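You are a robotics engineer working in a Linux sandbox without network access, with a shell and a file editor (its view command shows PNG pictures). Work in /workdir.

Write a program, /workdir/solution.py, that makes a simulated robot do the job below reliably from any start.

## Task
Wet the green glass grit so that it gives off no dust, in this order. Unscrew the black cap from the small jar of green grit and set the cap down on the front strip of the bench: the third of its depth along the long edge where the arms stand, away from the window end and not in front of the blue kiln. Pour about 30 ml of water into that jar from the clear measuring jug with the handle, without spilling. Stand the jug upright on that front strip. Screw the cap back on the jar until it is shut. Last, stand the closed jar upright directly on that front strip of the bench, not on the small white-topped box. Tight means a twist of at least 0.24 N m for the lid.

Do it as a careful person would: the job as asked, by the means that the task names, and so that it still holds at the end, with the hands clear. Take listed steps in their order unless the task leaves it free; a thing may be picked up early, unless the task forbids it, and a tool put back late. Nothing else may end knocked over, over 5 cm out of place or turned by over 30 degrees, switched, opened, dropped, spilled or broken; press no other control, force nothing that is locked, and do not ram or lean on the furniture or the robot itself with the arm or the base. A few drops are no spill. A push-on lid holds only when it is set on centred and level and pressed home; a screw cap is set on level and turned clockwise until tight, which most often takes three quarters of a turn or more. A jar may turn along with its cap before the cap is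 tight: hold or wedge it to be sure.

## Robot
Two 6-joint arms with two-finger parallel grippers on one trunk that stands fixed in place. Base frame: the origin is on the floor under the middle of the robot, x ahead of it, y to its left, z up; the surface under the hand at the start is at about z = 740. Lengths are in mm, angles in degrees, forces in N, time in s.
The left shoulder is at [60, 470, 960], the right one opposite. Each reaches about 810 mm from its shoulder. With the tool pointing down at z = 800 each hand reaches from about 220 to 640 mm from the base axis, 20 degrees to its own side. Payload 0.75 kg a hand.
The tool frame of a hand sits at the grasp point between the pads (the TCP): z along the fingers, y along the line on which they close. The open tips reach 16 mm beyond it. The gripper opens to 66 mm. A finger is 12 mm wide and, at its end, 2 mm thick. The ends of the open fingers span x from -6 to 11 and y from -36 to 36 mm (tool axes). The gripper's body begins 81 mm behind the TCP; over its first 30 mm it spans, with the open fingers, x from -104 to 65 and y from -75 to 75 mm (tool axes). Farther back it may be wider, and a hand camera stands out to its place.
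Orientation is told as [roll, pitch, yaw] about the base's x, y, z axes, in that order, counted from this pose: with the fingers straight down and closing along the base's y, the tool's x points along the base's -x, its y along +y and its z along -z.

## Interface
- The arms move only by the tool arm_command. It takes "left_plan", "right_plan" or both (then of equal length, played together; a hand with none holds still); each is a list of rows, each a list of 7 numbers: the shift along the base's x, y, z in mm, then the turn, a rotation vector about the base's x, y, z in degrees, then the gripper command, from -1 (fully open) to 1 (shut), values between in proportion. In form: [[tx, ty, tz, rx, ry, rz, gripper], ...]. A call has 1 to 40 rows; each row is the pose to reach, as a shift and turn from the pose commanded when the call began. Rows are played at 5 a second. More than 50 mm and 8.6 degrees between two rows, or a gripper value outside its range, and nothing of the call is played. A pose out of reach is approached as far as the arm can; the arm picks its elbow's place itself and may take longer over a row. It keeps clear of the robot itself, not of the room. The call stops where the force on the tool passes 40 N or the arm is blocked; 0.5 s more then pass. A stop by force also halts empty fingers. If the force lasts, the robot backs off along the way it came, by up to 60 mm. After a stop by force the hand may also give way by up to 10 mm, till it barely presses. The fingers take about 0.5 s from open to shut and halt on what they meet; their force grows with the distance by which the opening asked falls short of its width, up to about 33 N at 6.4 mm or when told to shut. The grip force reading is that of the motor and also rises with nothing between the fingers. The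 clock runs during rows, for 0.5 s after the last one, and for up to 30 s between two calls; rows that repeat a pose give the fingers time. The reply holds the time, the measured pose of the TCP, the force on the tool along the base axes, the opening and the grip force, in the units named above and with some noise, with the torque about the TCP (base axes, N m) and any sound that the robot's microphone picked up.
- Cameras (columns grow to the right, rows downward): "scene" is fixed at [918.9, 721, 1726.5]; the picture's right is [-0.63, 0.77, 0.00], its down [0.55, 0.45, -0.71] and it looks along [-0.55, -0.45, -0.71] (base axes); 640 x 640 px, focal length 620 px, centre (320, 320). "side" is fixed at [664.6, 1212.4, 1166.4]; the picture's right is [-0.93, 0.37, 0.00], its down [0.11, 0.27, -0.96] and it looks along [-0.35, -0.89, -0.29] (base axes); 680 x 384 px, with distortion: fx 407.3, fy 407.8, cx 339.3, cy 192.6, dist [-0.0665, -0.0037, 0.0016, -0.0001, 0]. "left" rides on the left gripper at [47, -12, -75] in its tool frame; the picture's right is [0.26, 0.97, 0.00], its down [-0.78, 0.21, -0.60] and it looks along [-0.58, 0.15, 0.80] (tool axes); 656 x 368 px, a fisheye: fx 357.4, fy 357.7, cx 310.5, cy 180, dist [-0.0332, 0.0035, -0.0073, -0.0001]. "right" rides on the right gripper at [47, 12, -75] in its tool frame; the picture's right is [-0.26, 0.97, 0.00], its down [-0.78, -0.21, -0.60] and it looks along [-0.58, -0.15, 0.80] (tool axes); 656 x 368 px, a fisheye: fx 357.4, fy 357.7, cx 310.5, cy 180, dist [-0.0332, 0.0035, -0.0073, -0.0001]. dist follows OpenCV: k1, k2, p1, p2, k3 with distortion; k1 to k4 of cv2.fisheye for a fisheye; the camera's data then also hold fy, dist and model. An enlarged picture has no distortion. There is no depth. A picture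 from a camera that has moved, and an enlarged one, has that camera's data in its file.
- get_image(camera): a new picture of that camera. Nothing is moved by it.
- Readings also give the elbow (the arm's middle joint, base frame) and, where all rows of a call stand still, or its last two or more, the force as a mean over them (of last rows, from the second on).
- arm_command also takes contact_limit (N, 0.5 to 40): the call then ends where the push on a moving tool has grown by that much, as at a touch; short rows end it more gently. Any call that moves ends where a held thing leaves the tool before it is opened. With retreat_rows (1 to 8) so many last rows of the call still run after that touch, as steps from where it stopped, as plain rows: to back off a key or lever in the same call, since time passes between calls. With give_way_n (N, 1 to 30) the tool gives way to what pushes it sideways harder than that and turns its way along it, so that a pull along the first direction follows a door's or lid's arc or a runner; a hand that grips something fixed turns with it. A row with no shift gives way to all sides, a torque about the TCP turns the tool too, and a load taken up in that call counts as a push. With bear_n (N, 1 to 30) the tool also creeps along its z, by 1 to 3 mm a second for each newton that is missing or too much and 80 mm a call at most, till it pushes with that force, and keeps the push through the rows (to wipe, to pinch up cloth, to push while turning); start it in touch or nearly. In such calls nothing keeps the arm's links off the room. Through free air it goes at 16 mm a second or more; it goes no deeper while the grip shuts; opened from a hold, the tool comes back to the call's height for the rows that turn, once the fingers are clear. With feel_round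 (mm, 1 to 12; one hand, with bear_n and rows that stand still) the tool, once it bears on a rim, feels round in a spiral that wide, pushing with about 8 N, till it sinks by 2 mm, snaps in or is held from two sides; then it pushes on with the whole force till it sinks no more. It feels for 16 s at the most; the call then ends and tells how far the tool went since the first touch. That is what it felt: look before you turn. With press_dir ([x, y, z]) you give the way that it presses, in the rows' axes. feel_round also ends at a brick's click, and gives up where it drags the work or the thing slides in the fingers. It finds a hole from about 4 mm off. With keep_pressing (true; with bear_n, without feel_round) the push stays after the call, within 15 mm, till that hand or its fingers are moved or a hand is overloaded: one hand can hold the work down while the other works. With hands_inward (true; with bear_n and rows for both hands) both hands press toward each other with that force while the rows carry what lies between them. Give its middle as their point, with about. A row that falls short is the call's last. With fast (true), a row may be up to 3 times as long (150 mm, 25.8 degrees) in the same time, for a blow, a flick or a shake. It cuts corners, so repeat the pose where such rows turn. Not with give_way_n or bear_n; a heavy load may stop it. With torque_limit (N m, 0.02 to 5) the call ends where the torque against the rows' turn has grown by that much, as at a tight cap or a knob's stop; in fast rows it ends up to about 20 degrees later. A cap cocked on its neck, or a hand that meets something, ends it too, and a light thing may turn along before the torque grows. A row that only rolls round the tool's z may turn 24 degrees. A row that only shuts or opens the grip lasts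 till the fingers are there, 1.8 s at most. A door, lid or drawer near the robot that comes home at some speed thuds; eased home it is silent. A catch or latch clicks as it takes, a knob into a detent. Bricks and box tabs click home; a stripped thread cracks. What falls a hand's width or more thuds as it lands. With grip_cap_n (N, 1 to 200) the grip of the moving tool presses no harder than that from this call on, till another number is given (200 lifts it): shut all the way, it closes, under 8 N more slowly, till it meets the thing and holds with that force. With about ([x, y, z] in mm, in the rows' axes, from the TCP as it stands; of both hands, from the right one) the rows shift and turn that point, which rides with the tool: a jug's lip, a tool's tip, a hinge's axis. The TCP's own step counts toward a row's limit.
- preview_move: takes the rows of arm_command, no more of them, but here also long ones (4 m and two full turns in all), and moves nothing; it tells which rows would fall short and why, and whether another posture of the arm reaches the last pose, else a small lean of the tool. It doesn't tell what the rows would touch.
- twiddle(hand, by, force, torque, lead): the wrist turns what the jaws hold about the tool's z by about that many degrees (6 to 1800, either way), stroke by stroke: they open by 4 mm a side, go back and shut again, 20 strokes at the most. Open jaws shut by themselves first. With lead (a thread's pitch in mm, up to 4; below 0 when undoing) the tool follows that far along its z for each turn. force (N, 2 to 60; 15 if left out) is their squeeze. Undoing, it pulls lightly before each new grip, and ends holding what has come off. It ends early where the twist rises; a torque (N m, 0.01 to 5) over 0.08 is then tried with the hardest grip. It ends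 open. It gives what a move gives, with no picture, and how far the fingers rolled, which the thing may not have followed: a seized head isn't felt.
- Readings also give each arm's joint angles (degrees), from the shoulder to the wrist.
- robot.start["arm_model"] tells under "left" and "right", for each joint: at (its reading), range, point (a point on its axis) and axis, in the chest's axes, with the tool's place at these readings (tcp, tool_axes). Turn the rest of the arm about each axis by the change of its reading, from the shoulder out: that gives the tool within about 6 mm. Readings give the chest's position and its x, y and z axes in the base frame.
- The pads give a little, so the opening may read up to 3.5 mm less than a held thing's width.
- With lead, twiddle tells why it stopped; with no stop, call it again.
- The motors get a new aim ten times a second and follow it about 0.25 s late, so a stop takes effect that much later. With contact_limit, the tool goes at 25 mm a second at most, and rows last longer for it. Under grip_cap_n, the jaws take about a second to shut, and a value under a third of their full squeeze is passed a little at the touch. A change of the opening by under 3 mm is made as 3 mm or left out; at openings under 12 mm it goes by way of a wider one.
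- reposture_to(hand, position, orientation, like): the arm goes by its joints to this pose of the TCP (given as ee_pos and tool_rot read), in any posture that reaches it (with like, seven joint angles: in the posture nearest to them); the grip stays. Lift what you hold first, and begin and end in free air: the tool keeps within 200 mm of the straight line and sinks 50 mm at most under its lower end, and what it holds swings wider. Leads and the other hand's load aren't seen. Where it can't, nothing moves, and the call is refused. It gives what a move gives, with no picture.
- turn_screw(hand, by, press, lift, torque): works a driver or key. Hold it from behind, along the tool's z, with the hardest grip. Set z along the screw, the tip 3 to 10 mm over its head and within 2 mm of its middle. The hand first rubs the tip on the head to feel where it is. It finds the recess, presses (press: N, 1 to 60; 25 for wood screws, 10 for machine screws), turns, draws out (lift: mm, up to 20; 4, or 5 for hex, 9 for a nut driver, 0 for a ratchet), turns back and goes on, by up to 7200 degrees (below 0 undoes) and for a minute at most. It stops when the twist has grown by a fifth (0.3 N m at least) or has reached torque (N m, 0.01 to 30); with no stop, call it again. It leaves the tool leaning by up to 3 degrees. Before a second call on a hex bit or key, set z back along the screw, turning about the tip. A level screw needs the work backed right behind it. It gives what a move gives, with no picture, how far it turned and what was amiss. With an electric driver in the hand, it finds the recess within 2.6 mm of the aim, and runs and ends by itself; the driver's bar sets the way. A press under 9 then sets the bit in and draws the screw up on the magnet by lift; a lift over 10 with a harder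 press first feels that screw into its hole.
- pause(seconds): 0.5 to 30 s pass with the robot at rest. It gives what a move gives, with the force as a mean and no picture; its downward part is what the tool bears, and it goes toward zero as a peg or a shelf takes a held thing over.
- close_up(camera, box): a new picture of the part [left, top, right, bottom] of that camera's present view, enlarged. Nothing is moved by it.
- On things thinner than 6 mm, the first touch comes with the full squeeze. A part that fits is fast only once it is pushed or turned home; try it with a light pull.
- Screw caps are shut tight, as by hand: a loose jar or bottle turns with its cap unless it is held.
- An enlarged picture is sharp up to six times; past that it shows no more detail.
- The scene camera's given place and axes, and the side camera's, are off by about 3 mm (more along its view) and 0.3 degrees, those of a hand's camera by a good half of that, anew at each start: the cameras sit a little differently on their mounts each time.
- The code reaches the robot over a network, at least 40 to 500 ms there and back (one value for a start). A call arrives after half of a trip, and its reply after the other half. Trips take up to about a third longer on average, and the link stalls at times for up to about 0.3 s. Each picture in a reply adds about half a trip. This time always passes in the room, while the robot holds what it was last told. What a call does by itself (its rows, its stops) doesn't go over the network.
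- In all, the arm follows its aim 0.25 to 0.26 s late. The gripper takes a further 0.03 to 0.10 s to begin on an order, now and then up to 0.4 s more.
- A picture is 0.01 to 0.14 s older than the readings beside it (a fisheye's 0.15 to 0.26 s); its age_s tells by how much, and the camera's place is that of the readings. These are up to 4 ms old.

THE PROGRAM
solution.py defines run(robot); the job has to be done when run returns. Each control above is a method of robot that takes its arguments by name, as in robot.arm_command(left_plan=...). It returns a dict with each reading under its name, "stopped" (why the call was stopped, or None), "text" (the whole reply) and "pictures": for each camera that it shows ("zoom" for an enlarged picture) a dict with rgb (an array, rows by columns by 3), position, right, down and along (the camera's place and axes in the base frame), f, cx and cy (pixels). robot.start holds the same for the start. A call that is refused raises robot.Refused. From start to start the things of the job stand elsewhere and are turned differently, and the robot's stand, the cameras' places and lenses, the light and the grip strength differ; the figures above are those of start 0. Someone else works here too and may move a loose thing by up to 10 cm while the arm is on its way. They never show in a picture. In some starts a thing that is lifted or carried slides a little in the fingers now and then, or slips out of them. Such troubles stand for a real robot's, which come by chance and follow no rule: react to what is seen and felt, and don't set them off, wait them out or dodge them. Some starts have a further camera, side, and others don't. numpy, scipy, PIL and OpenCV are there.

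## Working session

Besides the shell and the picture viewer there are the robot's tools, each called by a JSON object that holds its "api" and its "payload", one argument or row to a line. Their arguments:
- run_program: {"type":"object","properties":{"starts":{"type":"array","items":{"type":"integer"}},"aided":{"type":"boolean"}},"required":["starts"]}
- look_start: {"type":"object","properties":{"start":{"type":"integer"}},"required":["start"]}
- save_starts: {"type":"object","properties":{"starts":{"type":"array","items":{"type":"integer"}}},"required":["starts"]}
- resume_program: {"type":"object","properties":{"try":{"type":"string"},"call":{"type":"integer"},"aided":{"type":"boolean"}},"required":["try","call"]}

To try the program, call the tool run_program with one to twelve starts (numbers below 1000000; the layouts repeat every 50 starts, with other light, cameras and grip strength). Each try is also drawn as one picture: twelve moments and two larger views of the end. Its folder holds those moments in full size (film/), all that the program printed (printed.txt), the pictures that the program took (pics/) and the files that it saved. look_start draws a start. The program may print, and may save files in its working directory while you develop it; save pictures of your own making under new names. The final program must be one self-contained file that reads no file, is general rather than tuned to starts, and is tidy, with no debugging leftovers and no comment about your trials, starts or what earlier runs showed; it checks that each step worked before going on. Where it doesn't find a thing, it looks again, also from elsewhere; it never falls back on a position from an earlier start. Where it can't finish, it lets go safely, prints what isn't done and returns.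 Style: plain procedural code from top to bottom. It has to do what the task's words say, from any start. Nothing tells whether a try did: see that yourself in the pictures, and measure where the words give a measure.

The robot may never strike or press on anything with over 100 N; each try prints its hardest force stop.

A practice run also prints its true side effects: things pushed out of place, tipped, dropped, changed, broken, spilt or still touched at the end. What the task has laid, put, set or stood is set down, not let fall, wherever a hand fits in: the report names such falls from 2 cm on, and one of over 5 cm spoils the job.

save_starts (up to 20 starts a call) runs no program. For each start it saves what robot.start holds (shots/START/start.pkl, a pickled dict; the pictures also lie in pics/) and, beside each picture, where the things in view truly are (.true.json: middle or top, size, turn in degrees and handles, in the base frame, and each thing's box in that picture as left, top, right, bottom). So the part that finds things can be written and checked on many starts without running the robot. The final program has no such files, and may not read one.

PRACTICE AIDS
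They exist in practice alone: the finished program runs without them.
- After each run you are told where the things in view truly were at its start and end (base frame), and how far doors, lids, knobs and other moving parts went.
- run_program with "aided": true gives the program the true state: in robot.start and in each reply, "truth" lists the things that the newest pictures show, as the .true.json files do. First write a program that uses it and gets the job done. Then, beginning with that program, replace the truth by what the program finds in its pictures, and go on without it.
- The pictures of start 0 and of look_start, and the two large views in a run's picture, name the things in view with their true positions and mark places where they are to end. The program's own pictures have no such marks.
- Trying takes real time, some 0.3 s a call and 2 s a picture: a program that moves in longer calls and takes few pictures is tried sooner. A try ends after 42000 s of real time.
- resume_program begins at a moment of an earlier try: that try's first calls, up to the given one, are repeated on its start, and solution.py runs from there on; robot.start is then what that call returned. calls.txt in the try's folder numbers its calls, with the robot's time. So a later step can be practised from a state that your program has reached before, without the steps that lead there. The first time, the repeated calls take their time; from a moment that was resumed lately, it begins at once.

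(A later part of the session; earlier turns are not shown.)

```bash
cd /workdir && sed -n 1,420p job.py
```

```text
from see import *
from devt import checkpoint  # dev

LIP = np.array([-71., 0., 144.3])
PIVOT = np.array([-20., 0., 120.])
MOUTH = 73.
TOP_GRIP = 19.5
JAR_FLOOR = 4.
FILL = JAR_FLOOR + 30 / 1.81
LOOKS = {'jar': (38, 70, .45), 'cap': (7, 50, .5), 'jug': (75, 150, .4)}


def outline_of(name):
    return {'jar': shut_jar_outline if S['shut'] else open_jar_outline, 'cap': cap_outline, 'jug': jug_outline}[name]


def examine(camera, name, around, reach=15, leeway=0.):
    """Place and axes of a thing from a close look round a point, or None."""
    middle, radius, least = LOOKS[name]
    P, R, match = locate(zoom(camera, around + middle * UP, radius), outline_of(name), around, reach)
    print('   examine', camera, name, P, P - around, round(bearing(R[:, 0])), round(match, 2))  # dev
    return (P, R) if match > least - leeway else None


def search(camera, name, around):
    """Looks closely at whatever resembles the thing on the bench or the box round a point."""
    wide = look(camera) if camera in SHOULDER else zoom(camera, around + 60 * UP, 260)
    outline = jug_body_outline if name == 'jug' else outline_of(name)
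    levels = [BENCH] if name == 'jug' else sorted([BENCH, BOX_TOP], key=lambda z: abs(z - around[2]))
    for z in levels:
        for P in scan(wide, outline, at_height(around, z), 170, 3.)[:3]:
            found = examine(camera, name, P)
            if found:
                return found


def overhead(hand, point, spin=0.):
    """Fingers down at the point, leaning outward where the arm would not reach otherwise."""
    return aim(course_to(hand, point), 90 - max(norm((point - SHOULDER[hand])[:2]) - 555, 0) / 3, spin)


def rise(hand):
    """Lifts the hand over everything that stands on the front strip."""
    P, R = pose(hand)
    for z in {'left': (1000, 960), 'right': (940, 910)}[hand]:
        if P[2] < z - 25 and inverse(hand, at_height(P, z), R)[1] < 2:
            return move(hand, at_height(P, z), R, step=40, relax=False)


def go(hand, P, R, like):
    rise(hand)
    reposture(hand, inverse(hand, P, R, np.array(like, float))[0])


def hover(hand, point, z, back=0., spin=0.):
    place = at_height(point, z) - back * heading(course_to(hand, point))
    go(hand, place, overhead(hand, place, spin), [joints(hand)[0], 10, 90, 0, 70, spin])


def find(hand, name, expected=True):
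    """Looks down at a thing, from other viewpoints too, until it is found; returns its axes."""
    for back, aside in ((140, 0), (190, 90), (190, -90), (70, 0)):
        around = S[name]
        hover(hand, around + aside * heading(course_to(hand, around) + 90), BENCH + 325, back)
        found = expected and examine(hand, name, around, 25) or search(hand, name, around)
        if found:
            S[name] = at_height(found[0], min(BENCH, BOX_TOP, key=lambda z: abs(z - found[0][2])))
            return found[1]
        expected = search('scene', name, around)
        if expected:
            S[name] = expected[0]
    raise Stuck('the %s is nowhere to be seen' % name)


def grip(hand, what, least, most):
    width = fingers(hand, 0, 5)
    if not least < width < most:
        raise Missed('the %s hand did not get hold of the %s' % (hand, what))
    S['holds'][hand] = what, width


def withdraw(hand):
    """Opens the fingers as far as they were before, and backs off along them."""
    S['holds'][hand] = None, 0.
    if opening(hand) < S['gape'][hand] - 3:
        fingers(hand, S['gape'][hand])
    P, R = pose(hand)
    if P[2] < 930:
        move(hand, P - 65 * R[:, 2] + 10 * UP, R, step=22)


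def gape(hand, width):
    S['gape'][hand] = width
    if abs(opening(hand) - width) > 3:
        fingers(hand, width, 1)


def set_down(hand, P, R):
    """Lowers what the hand holds until it stands, which is expected with the tool at P."""
    move(hand, P + 24 * UP, R, relax=False)
    for _ in range(3):
        if not move(hand, P - 10 * UP, R, step=4, contact_limit=8) or pose(hand)[0][2] < P[2] + 9:
            break
    withdraw(hand)


def calibrate(hand, back, z):
    box = at_height(S['box'], BOX_TOP)
    for further, aside in ((0, 0), (-30, 50), (30, -50), (-60, 0)):
        hover(hand, box + aside * heading(course_to(hand, box) + 90), z, back + further)
        if sight_box(hand):
            return
        if S['sights'][hand]:
            moved = find_box(S['view'][hand])
            S['box'] = S['box'] if moved is None else moved
    raise Stuck('the %s hand cannot make out the box' % hand)


def survey():
    for camera in ('scene', 'scene', 'right', 'left'):
        S['box'] = find_box(look(camera))
        if S['box'] is not None:
            break
    else:
        raise Missed('the box with the jar is nowhere to be seen')
    box = at_height(S['box'], BOX_TOP)
    x = box[0] + 55
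    S.update(level=JAR_FLOOR, jar=box, jug=at_height(box + [0, 285, 0], BENCH), park=at_height(box + [10, -165, 0], BENCH),
             stand=np.array([x, max(box[1] + 265, 470 - np.sqrt(max(490 ** 2 - (x - 60) ** 2, 0))), BENCH]))
    calibrate('right', 120, 1056)
    calibrate('left', 240, 1080)


def turn_jug(wanted):
    """Takes the jug by its rim and stands it on its place with the handle the wanted way."""
    foot, handle, options = S['jug'], S['handle'], []
    short = wrap(wanted - handle)
    for side in (50, 90, 130, -50, -90, -130):
        for swing in (short, short - 360 * np.sign(short), 0):
            for flip in (90, -90):
                A, B = (P + 58 * heading(a + side) + 128 * UP for P, a in ((foot, handle), (S['stand'], handle + swing)))
                spin = wrap(course_to('left', A) - handle - side - flip)
                end = spin - swing + course_to('left', B) - course_to('left', A)
                far = max(norm((P - SHOULDER['left'])[:2]) for P in (A, B))
                cost = 9 * max(abs(spin), abs(end), 160) + 3 * max(far, 520) + .3 * abs(swing) + .1 * abs(spin)
                options.append((cost + 300 * (abs(wrap(short - swing)) > 8), A, B, spin, swing))
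    _, A, B, spin, swing = min(options, key=lambda option: option[0])
    print('   rim', A, B, spin, swing)  # dev
    gape('left', 44)
    hover('left', A, A[2] + 90, spin=spin)
    R = overhead('left', A, spin)
    move('left', A + 45 * UP, R, within=4, relax=False)
    if move('left', A, R, step=5, contact_limit=15) and pose('left')[0][2] > A[2] + 8:
        raise Missed('a finger met the jug')
    grip('left', 'rim', 1.5, 9)
    shift('left', 32 * UP, step=12)
    upright, above = aim(course_to('left', A), 90, spin), S['stand'] + 28 * UP
    move('left', above + A - foot, upright, step=25)
    turns = [turn(swing * s * UP) for s in eased(int(abs(swing) / 7.5) + 1)]
    follow('left', through('left', [(above + T @ (A - foot), T @ upright) for T in turns]))
    S['jug'] = S['stand']
    set_down('left', B, turns[-1] @ upright)


def ready_jug():
    """Sees to it that the jug stands clear of the jar, with its handle where the left hand can take it."""
    wanted = course_to('left', S['stand']) + 102
    for _ in range(4):
        S['handle'] = bearing(find('left', 'jug', 'handle' in S)[:, 0])
        if norm(S['jug'] - S['stand']) < 25 and abs(wrap(S['handle'] - wanted)) < 10:
            return
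        turn_jug(wanted)
    raise Stuck('the jug does not come to stand where its handle can be taken')


def take_top(name, spin):
    """Grips the loose cap, or the jar by its top, from above with the right hand."""
    part = 'cap' if name == 'cap' or S['shut'] else 'jar'
    below = CAP_SEAT * UP * (name == 'jar')
    gape('right', 66)
    hover('right', S[name], (S[name] + below)[2] + 105, spin=spin)
    for _ in range(4):
        top, R = S[name] + below, overhead('right', S[name], spin)
        move('right', top + 52 * UP, R, relax=False)
        found = examine('right', part, top if part == 'cap' else S[name])
        if not found:
            withdraw('right')
            find('right', name)
            raise Missed('the %s was not where it had been seen' % name)
        top = found[0] + below * (part == 'jar')
        S[name] = at_height(top, S[name][2])
        if norm((top - pose('right')[0])[:2]) < 6:
            break
    move('right', top + TOP_GRIP * UP, R, step=10, within=2)
    grip('right', name, *((39, 46) if part == 'cap' else (33, 46)))


def carry_jar(goal):
    """Stands the jar, whose top the right hand holds, at the goal."""
    P, height = pose('right')[0], pose('right')[0][2] - S['jar'][2]
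    R = overhead('right', goal, joints('right')[5])
    shift('right', (BOX_TOP + height + 36 - P[2]) * UP, step=12)
    move('right', at_height(goal, BOX_TOP + height + 30), R, step=25)
    S['jar'] = goal
    set_down('right', goal + height * UP, R)


def centre_jar():
    """Puts the jar back on the middle of the box, where the left hand has room to hold it."""
    calibrate('right', 120, 1056)
    find('right', 'jar')
    if norm(S['jar'] - at_height(S['box'], BOX_TOP)) > 12:
        take_top('jar', 0)
        carry_jar(at_height(S['box'], BOX_TOP))


def jar_pose(back, up):
    R = aim(course_to('left', S['jar']) + 11, 18, 180)
    return S['jar'] + (36 + up) * UP - (7 + back) * R[:, 2], R


def hold_jar():
    """Grips the jar from the side with the left hand."""
    gape('left', 66)
    go('left', *jar_pose(90, 120), [66, 25, 90, 70, -22, 115])
    sight_box('left')
    for back, up in ((90, 120), (60, 12)):
        if up < 100:
            move('left', *jar_pose(back, up), relax=False)
        found = examine('left', 'jar', S['jar'])
        if not found or norm(found[0] - at_height(S['box'], BOX_TOP)) > 16:
            withdraw('left')
            calibrate('left', 240, 1080)
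            centre_jar()
            raise Missed('the jar was not in the middle of the box')
        S['jar'] = at_height(found[0], BOX_TOP)
    move('left', *jar_pose(38, 0), within=3, relax=False)
    move('left', *jar_pose(0, 0), step=12, within=3)
    grip('left', 'jar', 46, 54)


def cap_gap(guess, spread):
    """Where the cap's lower rim is, measured from the jar's foot, as the hand that holds the jar sees it."""
    picture = look('left')
    S['jar'], _, collar = fit([picture], near_collar_outline, S['jar'], LEVEL, [1.5, 1.5, 1, 0, 0, 0])
    rim, _, skirt = fit([picture], skirt_outline, S['jar'] + guess, LEVEL, [spread] * 3 + [0] * 3)
    print('   gap', rim - S['jar'], 'guess', guess, S['jar'], round(collar, 2), round(skirt, 2))  # dev
    return rim - S['jar']


def unscrew():
    hold_jar()
    if 'seat' not in S:
        S['seat'] = cap_gap(CAP_SEAT * UP, 1) * UP
    take_top('jar', 160)
    start = pose('right')[0]
    roll('right', -16, step=2, relax=False)
    roll('right', -304, rise=3.5)
    shift('right', 14 * UP, step=4)
    if cap_gap(pose('right')[0] - start + CAP_SEAT * UP, 2.5)[2] < 71.5:
        raise Missed('the cap did not come off')
    S['shut'], S['cap'] = False, S['jar']
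    S['holds']['right'] = 'cap', opening('right')


def park_cap():
    spin = joints('right')[5]
    shift('right', (940 - pose('right')[0][2]) * UP)
    R = overhead('right', S['park'], spin)
    move('right', at_height(S['park'], 930), R)
    S['cap'] = S['park']
    set_down('right', S['park'] + TOP_GRIP * UP, R)


def open_jar():
    if S['shut']:
        unscrew()
    else:
        find('right', 'cap')
        take_top('cap', 0)
    park_cap()
    withdraw('left')
    found = examine('right', 'cap', S['park'])
    if not found:
        raise Missed('the cap does not lie where it was set down')
    S['cap'] = at_height(found[0], BENCH)


def watch(dip, up, back):
    """Points the right hand's camera at the jar from the side."""
    like = np.array([10, 25, 100, 45, 70, -125.])
    reposture('right', inverse('right', S['jar'] + up * UP - back * heading(115), aim(115, dip), like)[0])


def handle_pose(back, up):
    R = aim(S['handle'] - 90, 6)
    return S['jug'] + 95 * heading(S['handle']) + (98 + up) * UP + (4 - back) * R[:, 2], R


def take_jug():
    """Grips the jug's handle with the left hand, while the right one checks that the jug is still there."""
    gape('left', 36)
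    go('left', *handle_pose(60, 140), [30, 5, 150, 5, -65, 0])
    move('left', *handle_pose(45, 0), within=4)
    found = examine('right', 'jug', S['jug'], leeway=.12) or examine('scene', 'jug', S['jug'], leeway=.12)
    if not found or norm((found[0] - S['jug'])[:2]) > 16 or abs(wrap(bearing(found[1][:, 0]) - S['handle'])) > 9:
        raise Missed('the jug was not where it had been seen')
    move('left', *handle_pose(0, 0), step=12, within=4)
    grip('left', 'handle', 3, 12)
    P, R = pose('left')
    S['hang'] = R.T @ (S['jug'] - P), R.T @ turn(S['handle'] * UP) @ turn([0, -2.5, 0])
    S['taken'] = P, R
    shift('left', 28 * UP, step=8, relax=False)


def jug_pose():
    (P, R), (p, r) = pose('left'), S['hang']
    return P + R @ p, R @ r


def pour_pose(tilt, height):
    """The left hand's pose that tips the jug by this much with its lip so high over the jar's mouth."""
    behind = course_to('left', S['jar']) + 107
    J, (p, r) = turn(behind * UP) @ turn([0, -tilt, 0]), S['hang']
    return S['jar'] + (MOUTH + height) * UP + 8 * heading(behind) - J @ LIP - J @ r.T @ p, J @ r.T


def frame_jar():
    """A picture of the jar and the jug over it, shifted so that the jar shows where it is known to stand."""
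    foot, J = jug_pose()
    picture = zoom('right', (foot + J @ PIVOT + S['jar'] + 30 * UP) / 2, 135)
    jar, _, match = locate(picture, open_jar_outline, S['jar'], 12)
    print('   frame', jar - S['jar'], across(picture, jar, jar - S['jar']), round(match, 2))  # dev
    if match < .4:
        raise Missed('the jar is no longer where it was')
    return shifted(picture, across(picture, jar, S['jar'] - jar), LEVEL, jar)


def sight_jug(pictures):
    """Measures how the jug hangs in the fingers; a single picture only corrects what it can tell."""
    (foot, J), (hand, R) = jug_pose(), pose('left')
    lip = foot + J @ LIP

    def outline(eye):
        return jug_outline(eye + PIVOT) - np.r_[PIVOT, 0, 0, 0]
    slides = [down * J[:, 2] + deeper * R[:, 2] for down in (0, 12) for deeper in (0, 12)][:len(pictures) ** 2]
    P, K, match = max((fit(pictures, outline, foot + J @ PIVOT - slide, J, [4, 4, 4, 2, 2, 2]) for slide in slides),
                      key=lambda f: f[2])
    change = P + K @ (LIP - PIVOT) - lip
    print('   jug', change, rotvec(K @ J.T), round(match, 2), [round(match_at(p, outline, P, K), 2) for p in pictures])  # dev
    if match < .22:
        raise Missed('the jug cannot be made out over the jar')
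    if len(pictures) == 1:
        change, K = across(pictures[0], lip, change), J
    S['hang'] = R.T @ (lip + change - K @ LIP - hand), R.T @ K


def tip(tilt, rows=1):
    """Tips the jug about its lip while the shoulder, which has the most friction, stays as it is."""
    (goal, G), q0, (p, r) = pour_pose(tilt, 7), joints('left'), S['hang']
    lip, free = p + r @ LIP, np.eye(6)[[0, 2, 3, 4, 5]]
    offset = pose('left')[0] - forward('left', q0, S['errors']['left'])[0]

    def miss(x):
        P, R = forward('left', q0 + x @ free, S['errors']['left'])
        return np.r_[P + offset + R @ lip - goal - G @ lip, 300 * (R @ r)[2] - 300 * (G @ r)[2], .3 * x]
    change = least_squares(miss, np.zeros(5)).x @ free
    follow('left', [q0 + change * k / rows for k in range(1, rows + 1)], relax=False)


def bring_jug():
    """Brings the jug's lip over the jar's mouth, sighting it from above and from the side."""
    shift('left', 130 * UP, relax=False)
    travel('left', inverse('left', *pour_pose(0, 170), np.array([48, 35, 85, 5, -25, 0.]))[0], step=30)
    follow('left', through('left', [pour_pose(50 * s, 170 - 130 * s) for s in eased(12)]))
    checkpoint('near')  # dev
    above = frame_jar()
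    watch(27, 55, 170)
    sight_jug([above, frame_jar()])
    move('left', *pour_pose(56, 9), step=5, swing=2)
    sight_jug([frame_jar()])


def pour():
    """Tips the jug little by little and watches the water rise in the jar until it holds 30 ml."""
    picture, width, least = zoom('right', S['jar'] + 35 * UP, 60), opening('left'), S['level']
    foot = fit([picture], open_jar_outline, S['jar'], LEVEL, [1.5, 1.5, 1.5, 0, 0, 0])[0]
    foot = S['jar'] + across(picture, foot, foot - S['jar'])
    before = greenness(picture, foot)

    def gauge():
        now = greenness(zoom('right', S['jar'] + 35 * UP, 60), foot)
        if np.corrcoef(before.ravel(), now.ravel())[0, 1] < .6:
            raise Missed('the jar is no longer where it was')
        S['level'] = water_line(before, now, least)
        print('   tilt', round(tilt, 1), round(np.degrees(np.arccos(jug_pose()[1][2, 2])), 2), 'lip', jug_pose()[0] + jug_pose()[1] @ LIP - S['jar'], 'level', round(S['level'], 1), 't', S['now']['t'])  # dev
        if abs(opening('left') - width) > 1:
            raise Missed('the jug has shifted in the fingers')
    tilt, steepest = 56., 86.
    for _ in range(4):
        rate = 0.
        while S['level'] + 1.2 * rate < FILL - .5 and tilt < steepest:
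            level, then, wet = S['level'], S['now']['t'], S['level'] > least + .5
            if rate < 1.2:
                tilt += .5 if wet else 1.2
                tip(tilt)
            else:
                call('pause', seconds=.5)
            gauge()
            rate = max(S['level'] - level, 0) / (S['now']['t'] - then)
            if S['level'] > least + 2:
                steepest = min(steepest, tilt + 4)
        tip(tilt - 4)
        call('pause', seconds=1.5)
        gauge()
        if S['level'] > FILL - 1.5:
            return
        tilt -= 1.5
    raise Stuck('the water in the jar does not rise to 30 ml')
```

```bash
cd /workdir && sed -n 420,580p job.py; cat devt.py; cat solution.py; cat lg.py; cat sheet.py; cat t16.py; cat t17.py; cat dv.py; cat t14.py
```

```text
def return_jug():
    foot, J = jug_pose()
    tilt = np.degrees(np.arccos(min(J[2, 2], 1)))
    if tilt > 15:
        height = (foot + J @ LIP - S['jar'])[2] - MOUTH
        follow('left', through('left', [pour_pose(tilt * (1 - s), height + (170 - height) * min(1, 1.15 * s)) for s in eased(14)]))
    P, R = S['taken']
    R = turn(2.5 * R[:, 2]) @ R
    if pose('left')[0][2] > P[2] + 80:
        travel('left', inverse('left', P + 130 * UP, R, np.array([30, 5, 140, 5, -55, 0.]))[0], step=30)
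    set_down('left', P, R)


def wet_grit():
    rise('right')
    watch(66, 185, 165)
    sight_box('right')
    ready_jug()
    found = examine('right', 'jar', S['jar'])
    if not found or norm(found[0] - at_height(S['box'], BOX_TOP)) > 16:
        centre_jar()
        raise Missed('the jar was not in the middle of the box')
    S['jar'] = at_height(found[0], BOX_TOP)
    zoom('right', S['jug'] + 25 * UP, 75), zoom('scene', S['jug'] + 25 * UP, 75), zoom('left', S['jug'] + 25 * UP, 75)  # dev
    take_jug()
    checkpoint('jug')  # dev
    bring_jug()
    checkpoint('brought')  # dev
    pour()
    checkpoint('poured')  # dev


def stand_jug():
    if S['holds']['left'][0]:
        return_jug()
    watch(66, 185, 165)
    find('left', 'jug')
    zoom('right', S['jug'] + 25 * UP, 75), zoom('scene', S['jug'] + 25 * UP, 75), zoom('left', S['jug'] + 25 * UP, 75)  # dev
    if norm(S['jug'] - S['stand']) > 40:
        ready_jug()


def seat_cap():
    """Lowers the held cap over the jar's neck, centring it by what the hand at the jar sees."""
    picture, (P, R) = look('right'), pose('right')
    rim, axes, match = fit([picture], cap_outline, P - TOP_GRIP * UP, LEVEL, [2, 2, 2, 2, 2, 0])
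    print('   cap', R.T @ (rim - P), rotvec(axes), round(match, 2))  # dev
    if match < .4 or norm(rotvec(axes)[:2]) > 6:
        raise Missed('the cap sits askew in the fingers')
    rim = R.T @ (rim - P)
    S['jar'] = foot = fit([look('left')], collar_outline, S['jar'], LEVEL, [2, 2, 1, 0, 0, 0])[0]
    hover('right', foot, foot[2] + 160, spin=-140)
    R = overhead('right', foot, -140)

    def measure(spread):
        """The jar's foot by the right arm's readings, and the cap's place from there."""
        P, R = pose('right')
        gap = cap_gap(P + R @ rim - foot, spread)
        return P + R @ rim - gap, gap
    for height, spread in ((94, 2.5), (78, 1)):
        move('right', foot + height * UP - R @ rim, R, step=12 if height > 80 else 4, relax=height < 80)
        foot, gap = measure(spread)
    checkpoint('over')  # dev
    for _ in range(8):
        centre('right', rim, foot + [-.2, .1, 0], .45)
        q, reach = joints('right'), norm((foot - SHOULDER['right'])[:2])
        drop = np.eye(6)[1] * np.degrees((gap[2] - 67) / reach)
        follow('right', [q + drop * s for s in np.linspace(.2, 1, 5)])
        foot, gap = measure(1)
        if gap[2] < 71:
            return
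    raise Missed('the cap does not go over the neck')


def wrench():
    """Tries the cap with a slow, firm turn; true if it resists."""
    return bool(roll('right', 20, step=1.5, torque_limit=.38 - min(S['now']['right_wrist_torque'][2], 0), relax=False))


def screw_down():
    """Turns the seated cap until it resists, and does so again when gripped afresh."""
    S['shut'], S['holds']['right'] = True, ('jar', opening('right'))
    for _ in range(4):
        room = 145 - joints('right')[5]
        roll('right', room, rise=-room / 90, step=5, torque_limit=.25)
        resisted = wrench()
        checkpoint('stroke')  # dev
        S['holds']['right'] = None, 0.
        fingers('right', 53)
        roll('right', -140 - joints('right')[5])
        grip('right', 'jar', 39, 46)
        if resisted and wrench():
            break
    else:
        raise Missed('the cap does not get tight')
    checkpoint('tight')  # dev
    if cap_gap(S['seat'] + .8 * UP, 1)[2] > S['seat'][2] + 1.2:
        raise Missed('the cap jams before it is down')


def shut_jar():
    if S['shut']:
        open_jar()
    hold_jar()
    take_top('cap', -140)
    shift('right', (BOX_TOP + 150 - pose('right')[0][2]) * UP)
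    checkpoint('picked')  # dev
    seat_cap()
    screw_down()
    withdraw('left')


def stand_jar():
    if not S['holds']['right'][0]:
        find('right', 'jar')
        take_top('jar', 0)
    carry_jar(S['park'])
    find('right', 'jar')
    if norm(S['jar'] - S['park']) > 40:
        raise Missed('the jar does not stand where it was set down')
    rise('left')


def let_go():
    """Sets down whatever the hands carry and takes them clear."""
    if S['holds']['right'][0] == 'cap':
        park_cap()
    withdraw('right')
    if S['holds']['left'][0] == 'handle':
        return_jug()
    withdraw('left')


STEPS = [(survey, 'finding the jar'),
         (ready_jug, 'making room beside the jar'),
         (open_jar, 'unscrewing the cap and setting it down'),
         (wet_grit, 'pouring the water'),
         (stand_jug, 'standing the jug on the front strip'),
         (shut_jar, 'screwing the cap back on'),
         (stand_jar, 'standing the jar on the front strip')]


def work(steps):
    for done, (step, _) in enumerate(steps):
        for attempt in range(5):
            try:
                step()
                checkpoint(step.__name__)  # dev
                break
            except (Stuck, S['robot'].Refused) as trouble:
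                print('TROUBLE', step.__name__, trouble)  # dev
                let_go()
                if attempt == 4 or not isinstance(trouble, Missed):
                    print('Stopped: %s. Not done: %s.' % (trouble, '; '.join(words for _, words in steps[done:])))
                    return
    print('Done.')
"""dev only: logging wrappers"""
import sys, time, pickle, traceback, numpy as np
import arm
from arm import S
LOG=[]; T0=time.time()
def install(*mods):
    raw_call, raw_look, raw_zoom = arm.call, arm.look, arm.zoom
    def call(control, **a):
        r=raw_call(control, **a); S['calls']=S.get('calls',0)+1
        if 'truth' in r:
            jars=[t for t in r['truth'] if t['name']=='lid']
            T={t['name']:t for t in r['truth'] if t['name']!='lid'}
            for t in jars:
                if t['centre'][0]<S.get('jarx',600)+200: T['lid']=t
            S['truth']=T
        if control not in ('get_image','close_up'):
            h='left' if 'left_plan' in a or a.get('hand')=='left' else 'right'
            f=sys._getframe(1); names=[]
            while f and len(names)<3:
                if f.f_code.co_name not in ('follow','call'): names.append(f.f_code.co_name)
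                f=f.f_back
            p,R=arm.pose(h)
            print('%3d %5.1f %s %-22s'%(S['calls'],r['t'],h[0],'<'.join(names[:2])),np.round(p,1),'q',arm.joints(h),'F',r[h+'_wrist_force'],r[h+'_wrist_torque'],'o',r[h+'_opening'])
            extra=[l for l in r['text'].split('\n') if not l.startswith(('left_','right_','chest','t:')) and 'joints allow' not in l and 'stops so far' not in l]
            if extra: print('   >>',extra)
            watch()
        return r
    def keep(cam,p):
        LOG.append(dict(tag=sys._getframe(2).f_code.co_name,camera=cam,call=S['calls'],picture=p,truth=S.get('truth'),errors=dict(S['errors']),box=S.get('box'),
            now={k:v for k,v in S['now'].items() if k not in('pictures','truth')},poses={h:arm.pose(h) for h in('left','right')})); watch()
    def look(c): p=raw_look(c); keep(c,p); return p
    def zoom(c,*a): p=raw_zoom(c,*a); keep(c+'_zoom',p); return p
    for m in (arm,)+mods: m.call,m.look,m.zoom=call,look,zoom
LAST={}
def watch():
    o=''
    for n in ('green frit jar','lid','measuring jug','dark lens box'):
        t=S.get('truth',{}).get(n)
        if not t: continue
        v=[*t['centre'],t['yaw'],t['tilt']]
        if n not in LAST or np.abs(np.array(v)-LAST[n]).max()>1.5:
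            LAST[n]=v; o+='  %s %s'%(n.split()[-1],[int(x) for x in v])
    if o: print('         true'+o)
def dev(body):
    np.set_printoptions(precision=1,suppress=True,linewidth=250)
    out,sys.stdout=sys.stdout,open('out.txt','w')
    st=S['robot'].start
    if 'truth' in st and 'truth' not in S:
        S['truth']={t['name']:t for t in st['truth'] if t['name']!='lid'}; S['jarx']=S['truth']['green frit jar']['centre'][0]
    try: body()
    except Exception:
        traceback.print_exc(file=sys.stdout); traceback.print_exc(file=out,limit=-2)
    sys.stdout.flush(); sys.stdout=out
    pickle.dump(LOG,open('log.pkl','wb'))
    pickle.dump({k:v for k,v in S.items() if k!='robot'},open('state.pkl','wb'))
def checkpoint(name):
    print('CHECKPOINT',name,S['calls'],'real',round(time.time()-T0)); sys.stdout.flush()
    pickle.dump({k:v for k,v in S.items() if k!='robot'},open('cp_%s.pkl'%name,'wb'))
def restore(robot,run,name):
    S.update(pickle.load(open('/workdir/runs/%s/cp_%s.pkl'%(run,name),'rb')),robot=robot)
    if 'left_ee_pos' in robot.start: S['now']=robot.start
def offline(run,name=None):
    np.set_printoptions(precision=1,suppress=True,linewidth=250)
    S.update(pickle.load(open('/workdir/runs/%s/%s.pkl'%(run,'cp_'+name if name else 'state'),'rb')))
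    return pickle.load(open('/workdir/runs/%s/log.pkl'%run,'rb'))
import sys; sys.path.insert(0,'/workdir')
import arm, see, job, devt
def run(robot):
    arm.begin(robot); devt.install(see,job); devt.dev(lambda: job.work(job.STEPS))
import sys,re
# compact log view: lg.py RUN [from to]
t=open(f'runs/{sys.argv[1]}/out.txt').read().split('\n')
a,b=(int(x) for x in sys.argv[2:4]) if len(sys.argv)>3 else (0,9999)
n=0
for l in t:
    m=re.match(r' *(\d+) +[\d.]+ [lr] ',l)
    if m: n=int(m.group(1))
    if a<=n<=b:
        l=re.sub(r' +',' ',l).replace('[ ','[').replace(' ]',']')
        if '-f' not in sys.argv: l=re.sub(r' F \[.*?\] \[.*?\]','',l)
        l=l.replace('the force on the tool changed by as much as was asked; the commanded pose now lies on the row\'s line, as far along as the tool got','CONTACT')
        print(l[:230])
import sys,pickle,cv2
from lib import montage
def sheet(run,sel=None,cols=3,size=520,out='view/a.png'):
    L=pickle.load(open(f'runs/{run}/log.pkl','rb')); ims=[]
    for i,e in enumerate(L):
        if sel is not None and not sel(i,e): continue
        im=e['picture']['rgb'][...,::-1].copy(); cv2.putText(im,f"{i} c{e['call']} {e['camera']} {e['tag']}",(4,20),0,.7,(0,255,255),2); ims.append(im)
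    montage(ims,cols,out,size)
if __name__=='__main__':
    run=sys.argv[1]; sel=eval('lambda i,e:'+(sys.argv[2] if len(sys.argv)>2 else 'True'))
    sheet(run,sel,*[int(a) for a in sys.argv[3:5]])
from dv import *
import sys,t14,job
def pour_sheet(run,out,last=9):
    L=runlog(run); devt.offline(run,'brought')
    idx=[i for i,e in enumerate(L) if e['tag'] in('pour','gauge')]
    p=L[idx[0]]['picture']
    foot = fit([p], open_jar_outline, S['jar'], LEVEL, [1.5, 1.5, 1.5, 0, 0, 0])[0]
    foot = S['jar'] + across(p, foot, foot - S['jar'])
    ref=greenness(p,foot); ims=[];raw=[]
    for i in idx[-last:]:
        q=L[i]['picture']; im,lv=t14.panel(ref,greenness(q,foot),4,str(i)); ims.append(cv2.resize(im,(400,260)))
        right=np.cross(foot-q['position'],UP); right/=norm(right)
        g=foot+np.linspace(-45,45,400)[None,:,None]*right+np.linspace(100,-10,490)[:,None,None]*UP
        raw.append(np.clip(255*(sample(q['rgb'],project(q,g))[...,::-1]/255.)**.7,0,255).astype(np.uint8))
    cols=[np.vstack([a,b]) for a,b in zip(raw,ims)]
    cols+=[0*cols[0]]*(-len(cols)%5)
    cv2.imwrite(out,np.vstack([np.hstack(cols[k:k+5]) for k in range(0,len(cols),5)]))
if __name__=='__main__':
    pour_sheet(sys.argv[1],sys.argv[2],int(sys.argv[3]) if len(sys.argv)>3 else 10)
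from dv import *
import sys
def lipview(q,foot,w=640):
    right=np.cross(foot-q['position'],UP); right/=norm(right)
    g=foot+np.linspace(-45,45,w)[None,:,None]*right+np.linspace(97,52,w//2)[:,None,None]*UP
    return np.clip(255*(sample(q['rgb'],project(q,g))[...,::-1]/255.)**.7,0,255).astype(np.uint8)
if __name__=='__main__':
    ims=[]
    for run,idx in(('026_start2',(32,33,34,35,36,37,38,39,40)),('026_start4',(32,33,34,35,36,37,38,41,42))):
        L=runlog(run); devt.offline(run,'brought')
        for i in idx:
            im=np.ascontiguousarray(lipview(L[i]['picture'],S['jar'])); cv2.putText(im,'%s %d'%(run[-6:],i),(4,20),0,.6,(0,255,255),1); ims.append(im)
    cv2.imwrite('view/a.png',np.vstack([np.hstack(ims[k:k+3]) for k in range(0,18,3)]))
from see import *
import devt,pickle,time
from lib import montage
def overlay(p,outline,P,R,im=None,col=(0,255,0),k=1):
    if im is None: im=cv2.resize(np.clip(255*(p['rgb'][...,::-1]/255.)**.75,0,255).astype(np.uint8),None,fx=k,fy=k,interpolation=cv2.INTER_CUBIC)
    s=outline((p['position']-P)@R); uv=project(p,s[:,:3]@R.T+P)*k
    for u,v in uv: cv2.circle(im,(int(u*4-2),int(v*4-2)),5,col,-1,cv2.LINE_AA,2)
    return im
def crop(p,im,P,r,k=1):
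    u,v=project(p,P)*k; h=r*p['f']/norm(P-p['position'])*k
    M=np.array([[300/h,0,300-u*300/h],[0,300/h,300-v*300/h]]); return cv2.warpAffine(im,M,(600,600),flags=cv2.INTER_CUBIC)
def tilt(R): return rotvec(R)[:2]
def base(t): return at_height(t['centre'],t['foot_top_z'][0])
def runlog(run): return pickle.load(open('runs/%s/log.pkl'%run,'rb'))
def true_jug(t):
    return at_height(t['centre'],740)-14*heading(t['yaw']),turn([0,0,t['yaw']])
from dv import *
import sys
def panel(before,now,least,txt=''):
    green = before - np.percentile(before, 10)
    paled = (before - now) / np.maximum(green, .15)
    lv=water_line(before,now,least)
    im=cv2.applyColorMap(np.clip(128+400*paled,0,255).astype(np.uint8),cv2.COLORMAP_JET)
    im=(im*np.clip(green/.4,0.15,1)[...,None]).astype(np.uint8)
    k=int(np.argmin(abs(WALL-lv))); im[k,::4]=255
    im=np.ascontiguousarray(im[::-1]); cv2.putText(im,'%s %.1f'%(txt,lv),(2,12),0,.4,(255,255,255),1)
    return im,lv
if __name__=='__main__':
    L=runlog('025_start1')
    jar=np.array([431.9,-154.4,806.6])
    ref=greenness(L[22]['picture'],jar); ims=[]
    print(np.percentile(ref,[1,10,30,50,70,90,99]))
    for i in range(26,38):
        now=greenness(L[i]['picture'],jar); im,lv=panel(ref,now,4,str(i)); ims.append(im)
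        print(i,round(lv,1),round(np.corrcoef(ref.ravel(),now.ravel())[0,1],2))
    montage(ims,4,'view/a.png',450)
```

```bash
cd /workdir && ls runs; ls runs/026_start4; for r in runs/*; do echo "== $r"; cat $r/printed.txt | tail -3; done 2>/dev/null | head -120
```

```text
003_start0
004_start0
004_start7
005_start0
005_start3
005_start7
006_start14
006_start20
006_start29
007_start0
008_start34
009_start34
010_start34
011_start34
012_start34
013_start34
014_start0
014_start3
014_start7
015_start0
015_start3
016_start0
017_start0
018_start0
019_start0
020_start0
021_start0
022_start0
023_start0
024_start0
025_start1
026_start2
026_start4
calls.txt
cp_brought.pkl
cp_jug.pkl
cp_near.pkl
cp_open_jar.pkl
cp_over.pkl
cp_picked.pkl
cp_poured.pkl
cp_ready_jug.pkl
cp_stand_jug.pkl
cp_stroke.pkl
cp_survey.pkl
cp_wet_grit.pkl
film
film.png
log.pkl
out.txt
pics
printed.txt
solution.py
state.pkl
== runs/003_start0
chest position: [0.2, 0.1, 960.0]
chest axes: [[1.0, 0.0, 0.0], [0.0, 1.0, 0.0], [0.0, 0.0, 1.0]] dict_keys(['stopped', 'text', 't', 'left_ee_pos', 'left_tool_rot', 'left_wrist_force', 'left_mean force', 'left_wrist_torque', 'left_opening', 'left_grip_force', 'left_joint angles', 'left_elbow', 'right_ee_pos', 'right_tool_rot', 'right_wrist_force', 'right_mean force', 'right_wrist_torque', 'right_opening', 'right_grip_force', 'right_joint angles', 'right_elbow', 'chest position', 'chest axes', 'truth', 'pictures'])
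taken dict_keys(['stopped', 'text', 'taken', 'truth', 'pictures'])
== runs/004_start0
left 1 err [-38.1 144.5 -49.1] [  0.3 -12.8 -47.7] sag [-704.3 1293.5  -58.3] [-28.  -17.5 175. ] q [75.3, 61.5, 0.0, 15.6, -9.8, 95.2, 70.8] F [-2.5, 9.0, 0.2]
left 0 err [  3.1  -4.7 -12.3] [1.3 0.9 0.7] sag [-701.2 1288.9  -70.6] [-14.7 -31.  175.1] q [70.7, 33.3, 0.0, 60.4, 0.5, 87.9, 26.3] F [8.5, -24.1, 2.8]
left 1 err [ 1.6  2.  -0.3] [0.6 0.4 0.4] sag [-699.5 1290.9  -70.9] [-17.1 -27.7 175.8] q [70.7, 30.8, 0.0, 62.4, 0.3, 87.5, 26.0] F [9.2, -23.7, 3.9]
== runs/004_start7
left 1 err [-41.3 155.4 -53.6] [  0.4 -13.2 -51.4] sag [-828.5 1475.4  -34. ] [-22.  -21.  162.6] q [70.7, 63.2, 0.0, 13.1, -9.3, 94.7, 62.6] F [0.2, -1.0, 3.3]
left 0 err [  1.5  -3.6 -15.8] [1.2 1.1 0.7] sag [-827.  1471.9  -49.8] [-11.6 -36.6 161.3] q [65.7, 37.7, 0.0, 53.4, 0.5, 90.5, 21.3] F [11.5, -27.0, 3.2]
left 1 err [0.9 1.2 0.9] [0.2 0.2 0.3] sag [-826.  1473.1  -48.9] [-14.6 -33.4 162. ] q [65.7, 35.2, 0.0, 54.6, 0.1, 90.5, 21.0] F [12.1, -25.7, 4.0]
== runs/005_start0
== runs/005_start3
== runs/005_start7
== runs/006_start14
== runs/006_start20
== runs/006_start29
== runs/007_start0
== runs/008_start34
== runs/009_start34
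== runs/010_start34
== runs/011_start34
== runs/012_start34
== runs/013_start34
== runs/014_start0
Refused: row 1 steps farther than a row can; nothing moved
== runs/014_start3
Refused: row 1 steps farther than a row can; nothing moved
== runs/014_start7
Refused: row 1 steps farther than a row can; nothing moved
== runs/015_start0
== runs/015_start3
== runs/016_start0
== runs/017_start0
== runs/018_start0
== runs/019_start0
== runs/020_start0
== runs/021_start0
== runs/022_start0
== runs/023_start0
    for before, after in zip([q] + list(path), path):
                                   ~~~~^^^^^^
TypeError: 'NoneType' object is not iterable
== runs/024_start0
== runs/025_start1
== runs/026_start2
== runs/026_start4
```

```bash
cd /workdir && python lg.py 026_start4 70 125; python t17.py
```

```text
 70 115.0 l move<shift [488. 307. 859.6] q [27.9 34. 134.7 11. -72. -2.7] o 6.1
 true jug [474, 229, 831, 77, 3]
CHECKPOINT jug 70 real 163
 71 117.1 l move<shift [485. 306.9 986.8] q [27.9 6.6 136.7 14.7 -47.2 -10.6] o 6.1
 true jug [470, 229, 958, 76, 3]
 72 121.3 l travel<bring_jug [548.1 -71.5 994.3] q [50. 47.1 63.2 12.7 -14. -11.1] o 6.1
 true jug [494, -129, 972, 45, 0]
 73 125.2 l bring_jug<wet_grit [530.9 -87.5 1013.] q [54.2 47.1 61.1 39.8 -18. -85.9] o 6.1
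 true jug [509, -112, 936, 45, 49]
CHECKPOINT near 73 real 177
 frame [0.3 -1.3 -0.2] [0.1 -0.8 -0.8] 0.81
 75 126.9 r reposture<watch [490.9 -350.8 856.1] q [-3.8 49.1 73.9 49.1 96.7 -134.8] o 65.6
 frame [1. -2. 2.1] [0. 0.3 1.7] 0.66
 jug [-0.6 2.3 2.6] [-0.4 0. -0.] 0.46 [0.43, 0.49]
 77 130.5 l move<bring_jug [525.8 -97.9 999.6] q [55.4 49.6 59.2 41.7 -20.1 -94.] o 6.1
 true jug [511, -116, 919, 45, 55]
 frame [0.9 -2. 2.3] [-0. 0.3 1.8] 0.66
 jug [0.1 -1.3 0.] [-0.5 0.8 -0.7] 0.54 [0.54]
CHECKPOINT brought 78 real 189
 80 131.9 l tip<pour [524. -99. 1000.6] q [55.8 49.6 59.2 42.9 -20.7 -96.5] o 6.1
 true jug [510, -116, 919, 45, 57]
 tilt 57.2 57.21 lip [6.5 5.7 82.5] level 4.0 t 131.9
 82 132.9 l tip<pour [522.1 -100.8 1002.9] q [56. 49.6 59.2 41.8 -21.3 -96.1] o 6.1
 true jug [510, -117, 921, 46, 57]
 tilt 58.4 57.78 lip [5.8 4.1 83.5] level 4.0 t 132.9
 84 133.8 l tip<pour [522.5 -100.2 1000.8] q [55.9 49.6 59.1 43.1 -20.7 -98.9] o 6.1
 true jug [511, -115, 918, 45, 58]
 tilt 59.6 59.29 lip [7. 8.3 77.9] level 4.0 t 133.8
 86 134.8 l tip<pour [520.3 -103.6 1004.6] q [56.3 49.6 58.4 45. -20.4 -102.8] o 6.1
 true jug [510, -116, 921, 44, 60]
 tilt 60.8 61.19 lip [7.2 8. 77.6] level 4.0 t 134.8
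 88 135.7 l tip<pour [515.5 -108.8 1008.3] q [56.7 49.7 57.7 45.1 -19.9 -104.1] o 6.1
 true jug [506, -120, 925, 44, 61]
 tilt 62.0 62.29 lip [3. 5.7 78.8] level 4.0 t 135.7
 90 136.7 l tip<pour [515.1 -109.5 1008.6] q [56.8 49.6 57.7 45.5 -19.9 -104.6] o 6.1
 tilt 63.2 62.38 lip [2.5 5.3 79.] level 4.0 t 136.7
 92 137.6 l tip<pour [514.3 -111.6 1013.9] q [57. 49.7 56.9 47. -19.8 -108.9] o 6.1
 true jug [508, -120, 930, 43, 64]
 tilt 64.4 65.11 lip [6.1 7.3 78.6] level 4.0 t 137.6
 94 138.5 l tip<pour [511.8 -114.7 1017.9] q [57.4 49.7 56.3 47.7 -19.8 -110.] o 6.1
 true jug [506, -123, 933, 44, 64]
 tilt 65.6 65.44 lip [4.3 4.6 81.9] level 4.0 t 138.5
 96 139.5 l tip<pour [511.5 -115.2 1018.5] q [57.4 49.7 56.2 47.8 -19.8 -111.3] o 6.1
 true jug [507, -122, 934, 44, 66]
 tilt 66.8 66.63 lip [5.8 6.3 80.1] level 4.0 t 139.5
 98 140.4 l tip<pour [508.7 -118.1 1023.] q [57.8 49.7 55.5 49.3 -19.8 -114.5] o 6.1
 true jug [506, -124, 938, 44, 67]
 tilt 68.0 68.26 lip [5.7 6. 81.4] level 4.0 t 140.4
100 141.4 l tip<pour [508.4 -118.4 1022.8] q [57.9 49.7 55.3 50.5 -19.7 -116.7] o 6.1
 tilt 69.2 69.22 lip [6.6 7.8 79.5] level 4.0 t 141.4
102 142.3 l tip<pour [504.1 -122.3 1024.5] q [58.4 49.7 55. 51.9 -19.7 -118.9] o 6.1
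 true jug [503, -125, 939, 42, 69]
 tilt 70.4 70.13 lip [3.4 5.9 79.6] level 4.0 t 142.3
104 143.3 l tip<pour [502.6 -123. 1026.8] q [58.7 49.7 54.9 51.9 -20.6 -120.3] o 6.1
 true jug [503, -125, 941, 44, 71]
 tilt 71.6 71.59 lip [5.7 6.4 79.2] level 6.2 t 143.3
106 144.5 r pour<wet_grit [491.3 -351. 854.9] q [-3.9 49.5 73.7 49.3 96.9 -134.8] o 65.6
 tilt 71.6 71.6 lip [5.4 5.9 79.8] level 12.8 t 144.5
108 145.7 r pour<wet_grit [491.3 -351.2 854.7] q [-3.9 49.5 73.7 49.3 96.9 -134.8] o 65.6
 true jug [503, -126, 943, 44, 71]
 tilt 71.6 71.6 lip [5.3 5.8 80.3] level 16.8 t 145.7
110 146.7 l tip<pour [508. -117.1 1024.7] q [58.3 49.7 55.3 52.6 -21.2 -117.] o 6.1
 true jug [505, -124, 940, 46, 67]
111 148.7 r pour<wet_grit [491.3 -351.2 854.5] q [-3.9 49.5 73.7 49.4 97. -134.8] o 65.6
 tilt 71.6 67.71 lip [7.2 4.4 83.2] level 18.0 t 148.7
113 149.7 l tip<pour [505. -120.1 1022.] q [58.4 49.7 55.3 52.8 -20.4 -120.] o 6.1
 true jug [504, -123, 937, 42, 70]
 tilt 70.6 70.42 lip [5.2 8. 76.5] level 18.0 t 149.7
115 150.6 l tip<pour [501.6 -123.5 1026.1] q [58.8 49.7 54.7 53.9 -20.4 -122.] o 6.1
 true jug [502, -125, 941, 43, 70]
 tilt 71.1 71.34 lip [3.4 6.3 79.] level 18.0 t 150.6
117 151.7 l tip<pour [502.1 -123.4 1028.1] q [58.9 49.7 54.5 54.3 -20.7 -122.8] o 6.1
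 tilt 71.6 71.67 lip [5.1 6.2 80.3] level 19.6 t 151.7
119 152.6 l tip<pour [507.3 -117. 1024.2] q [58.5 49.7 55.3 53.7 -21.8 -117.7] o 6.1
 true jug [504, -124, 939, 46, 67]
120 154.7 r pour<wet_grit [491.4 -351.2 854.1] q [-3.9 49.6 73.7 49.4 97. -134.8] o 65.6
 tilt 71.6 67.42 lip [6.8 3.4 83.5] level 23.4 t 154.7
CHECKPOINT poured 121 real 503
CHECKPOINT wet_grit 121 real 503
122 159.1 l return_jug<stand_jug [547.8 -77.8 1002.] q [50.3 47.6 60.9 13.3 -12.9 -13.3] o 6.1
 true jug [494, -135, 978, 45, 1]
123 163.5 l travel<return_jug [486.3 311. 969.1] q [27.9 10.9 137.3 14.7 -53.2 -10.] o 6.1
 true jug [474, 233, 939, 78, 4]
124 165.5 l move<set_down [485. 307.3 862.9] q [27.7 33.6 135.5 10.3 -72.8 -3.8] o 6.1
 true jug [471, 230, 832, 76, 5]
125 168.8 l move<set_down [491.1 306.5 836.6] q [27.5 40.7 132.2 10. -78.2 0.4] o 6.2
 >> ["stopped in row 13 (left hand): CONTACT"]
 true jug [475, 227, 812, 75, 0]
```

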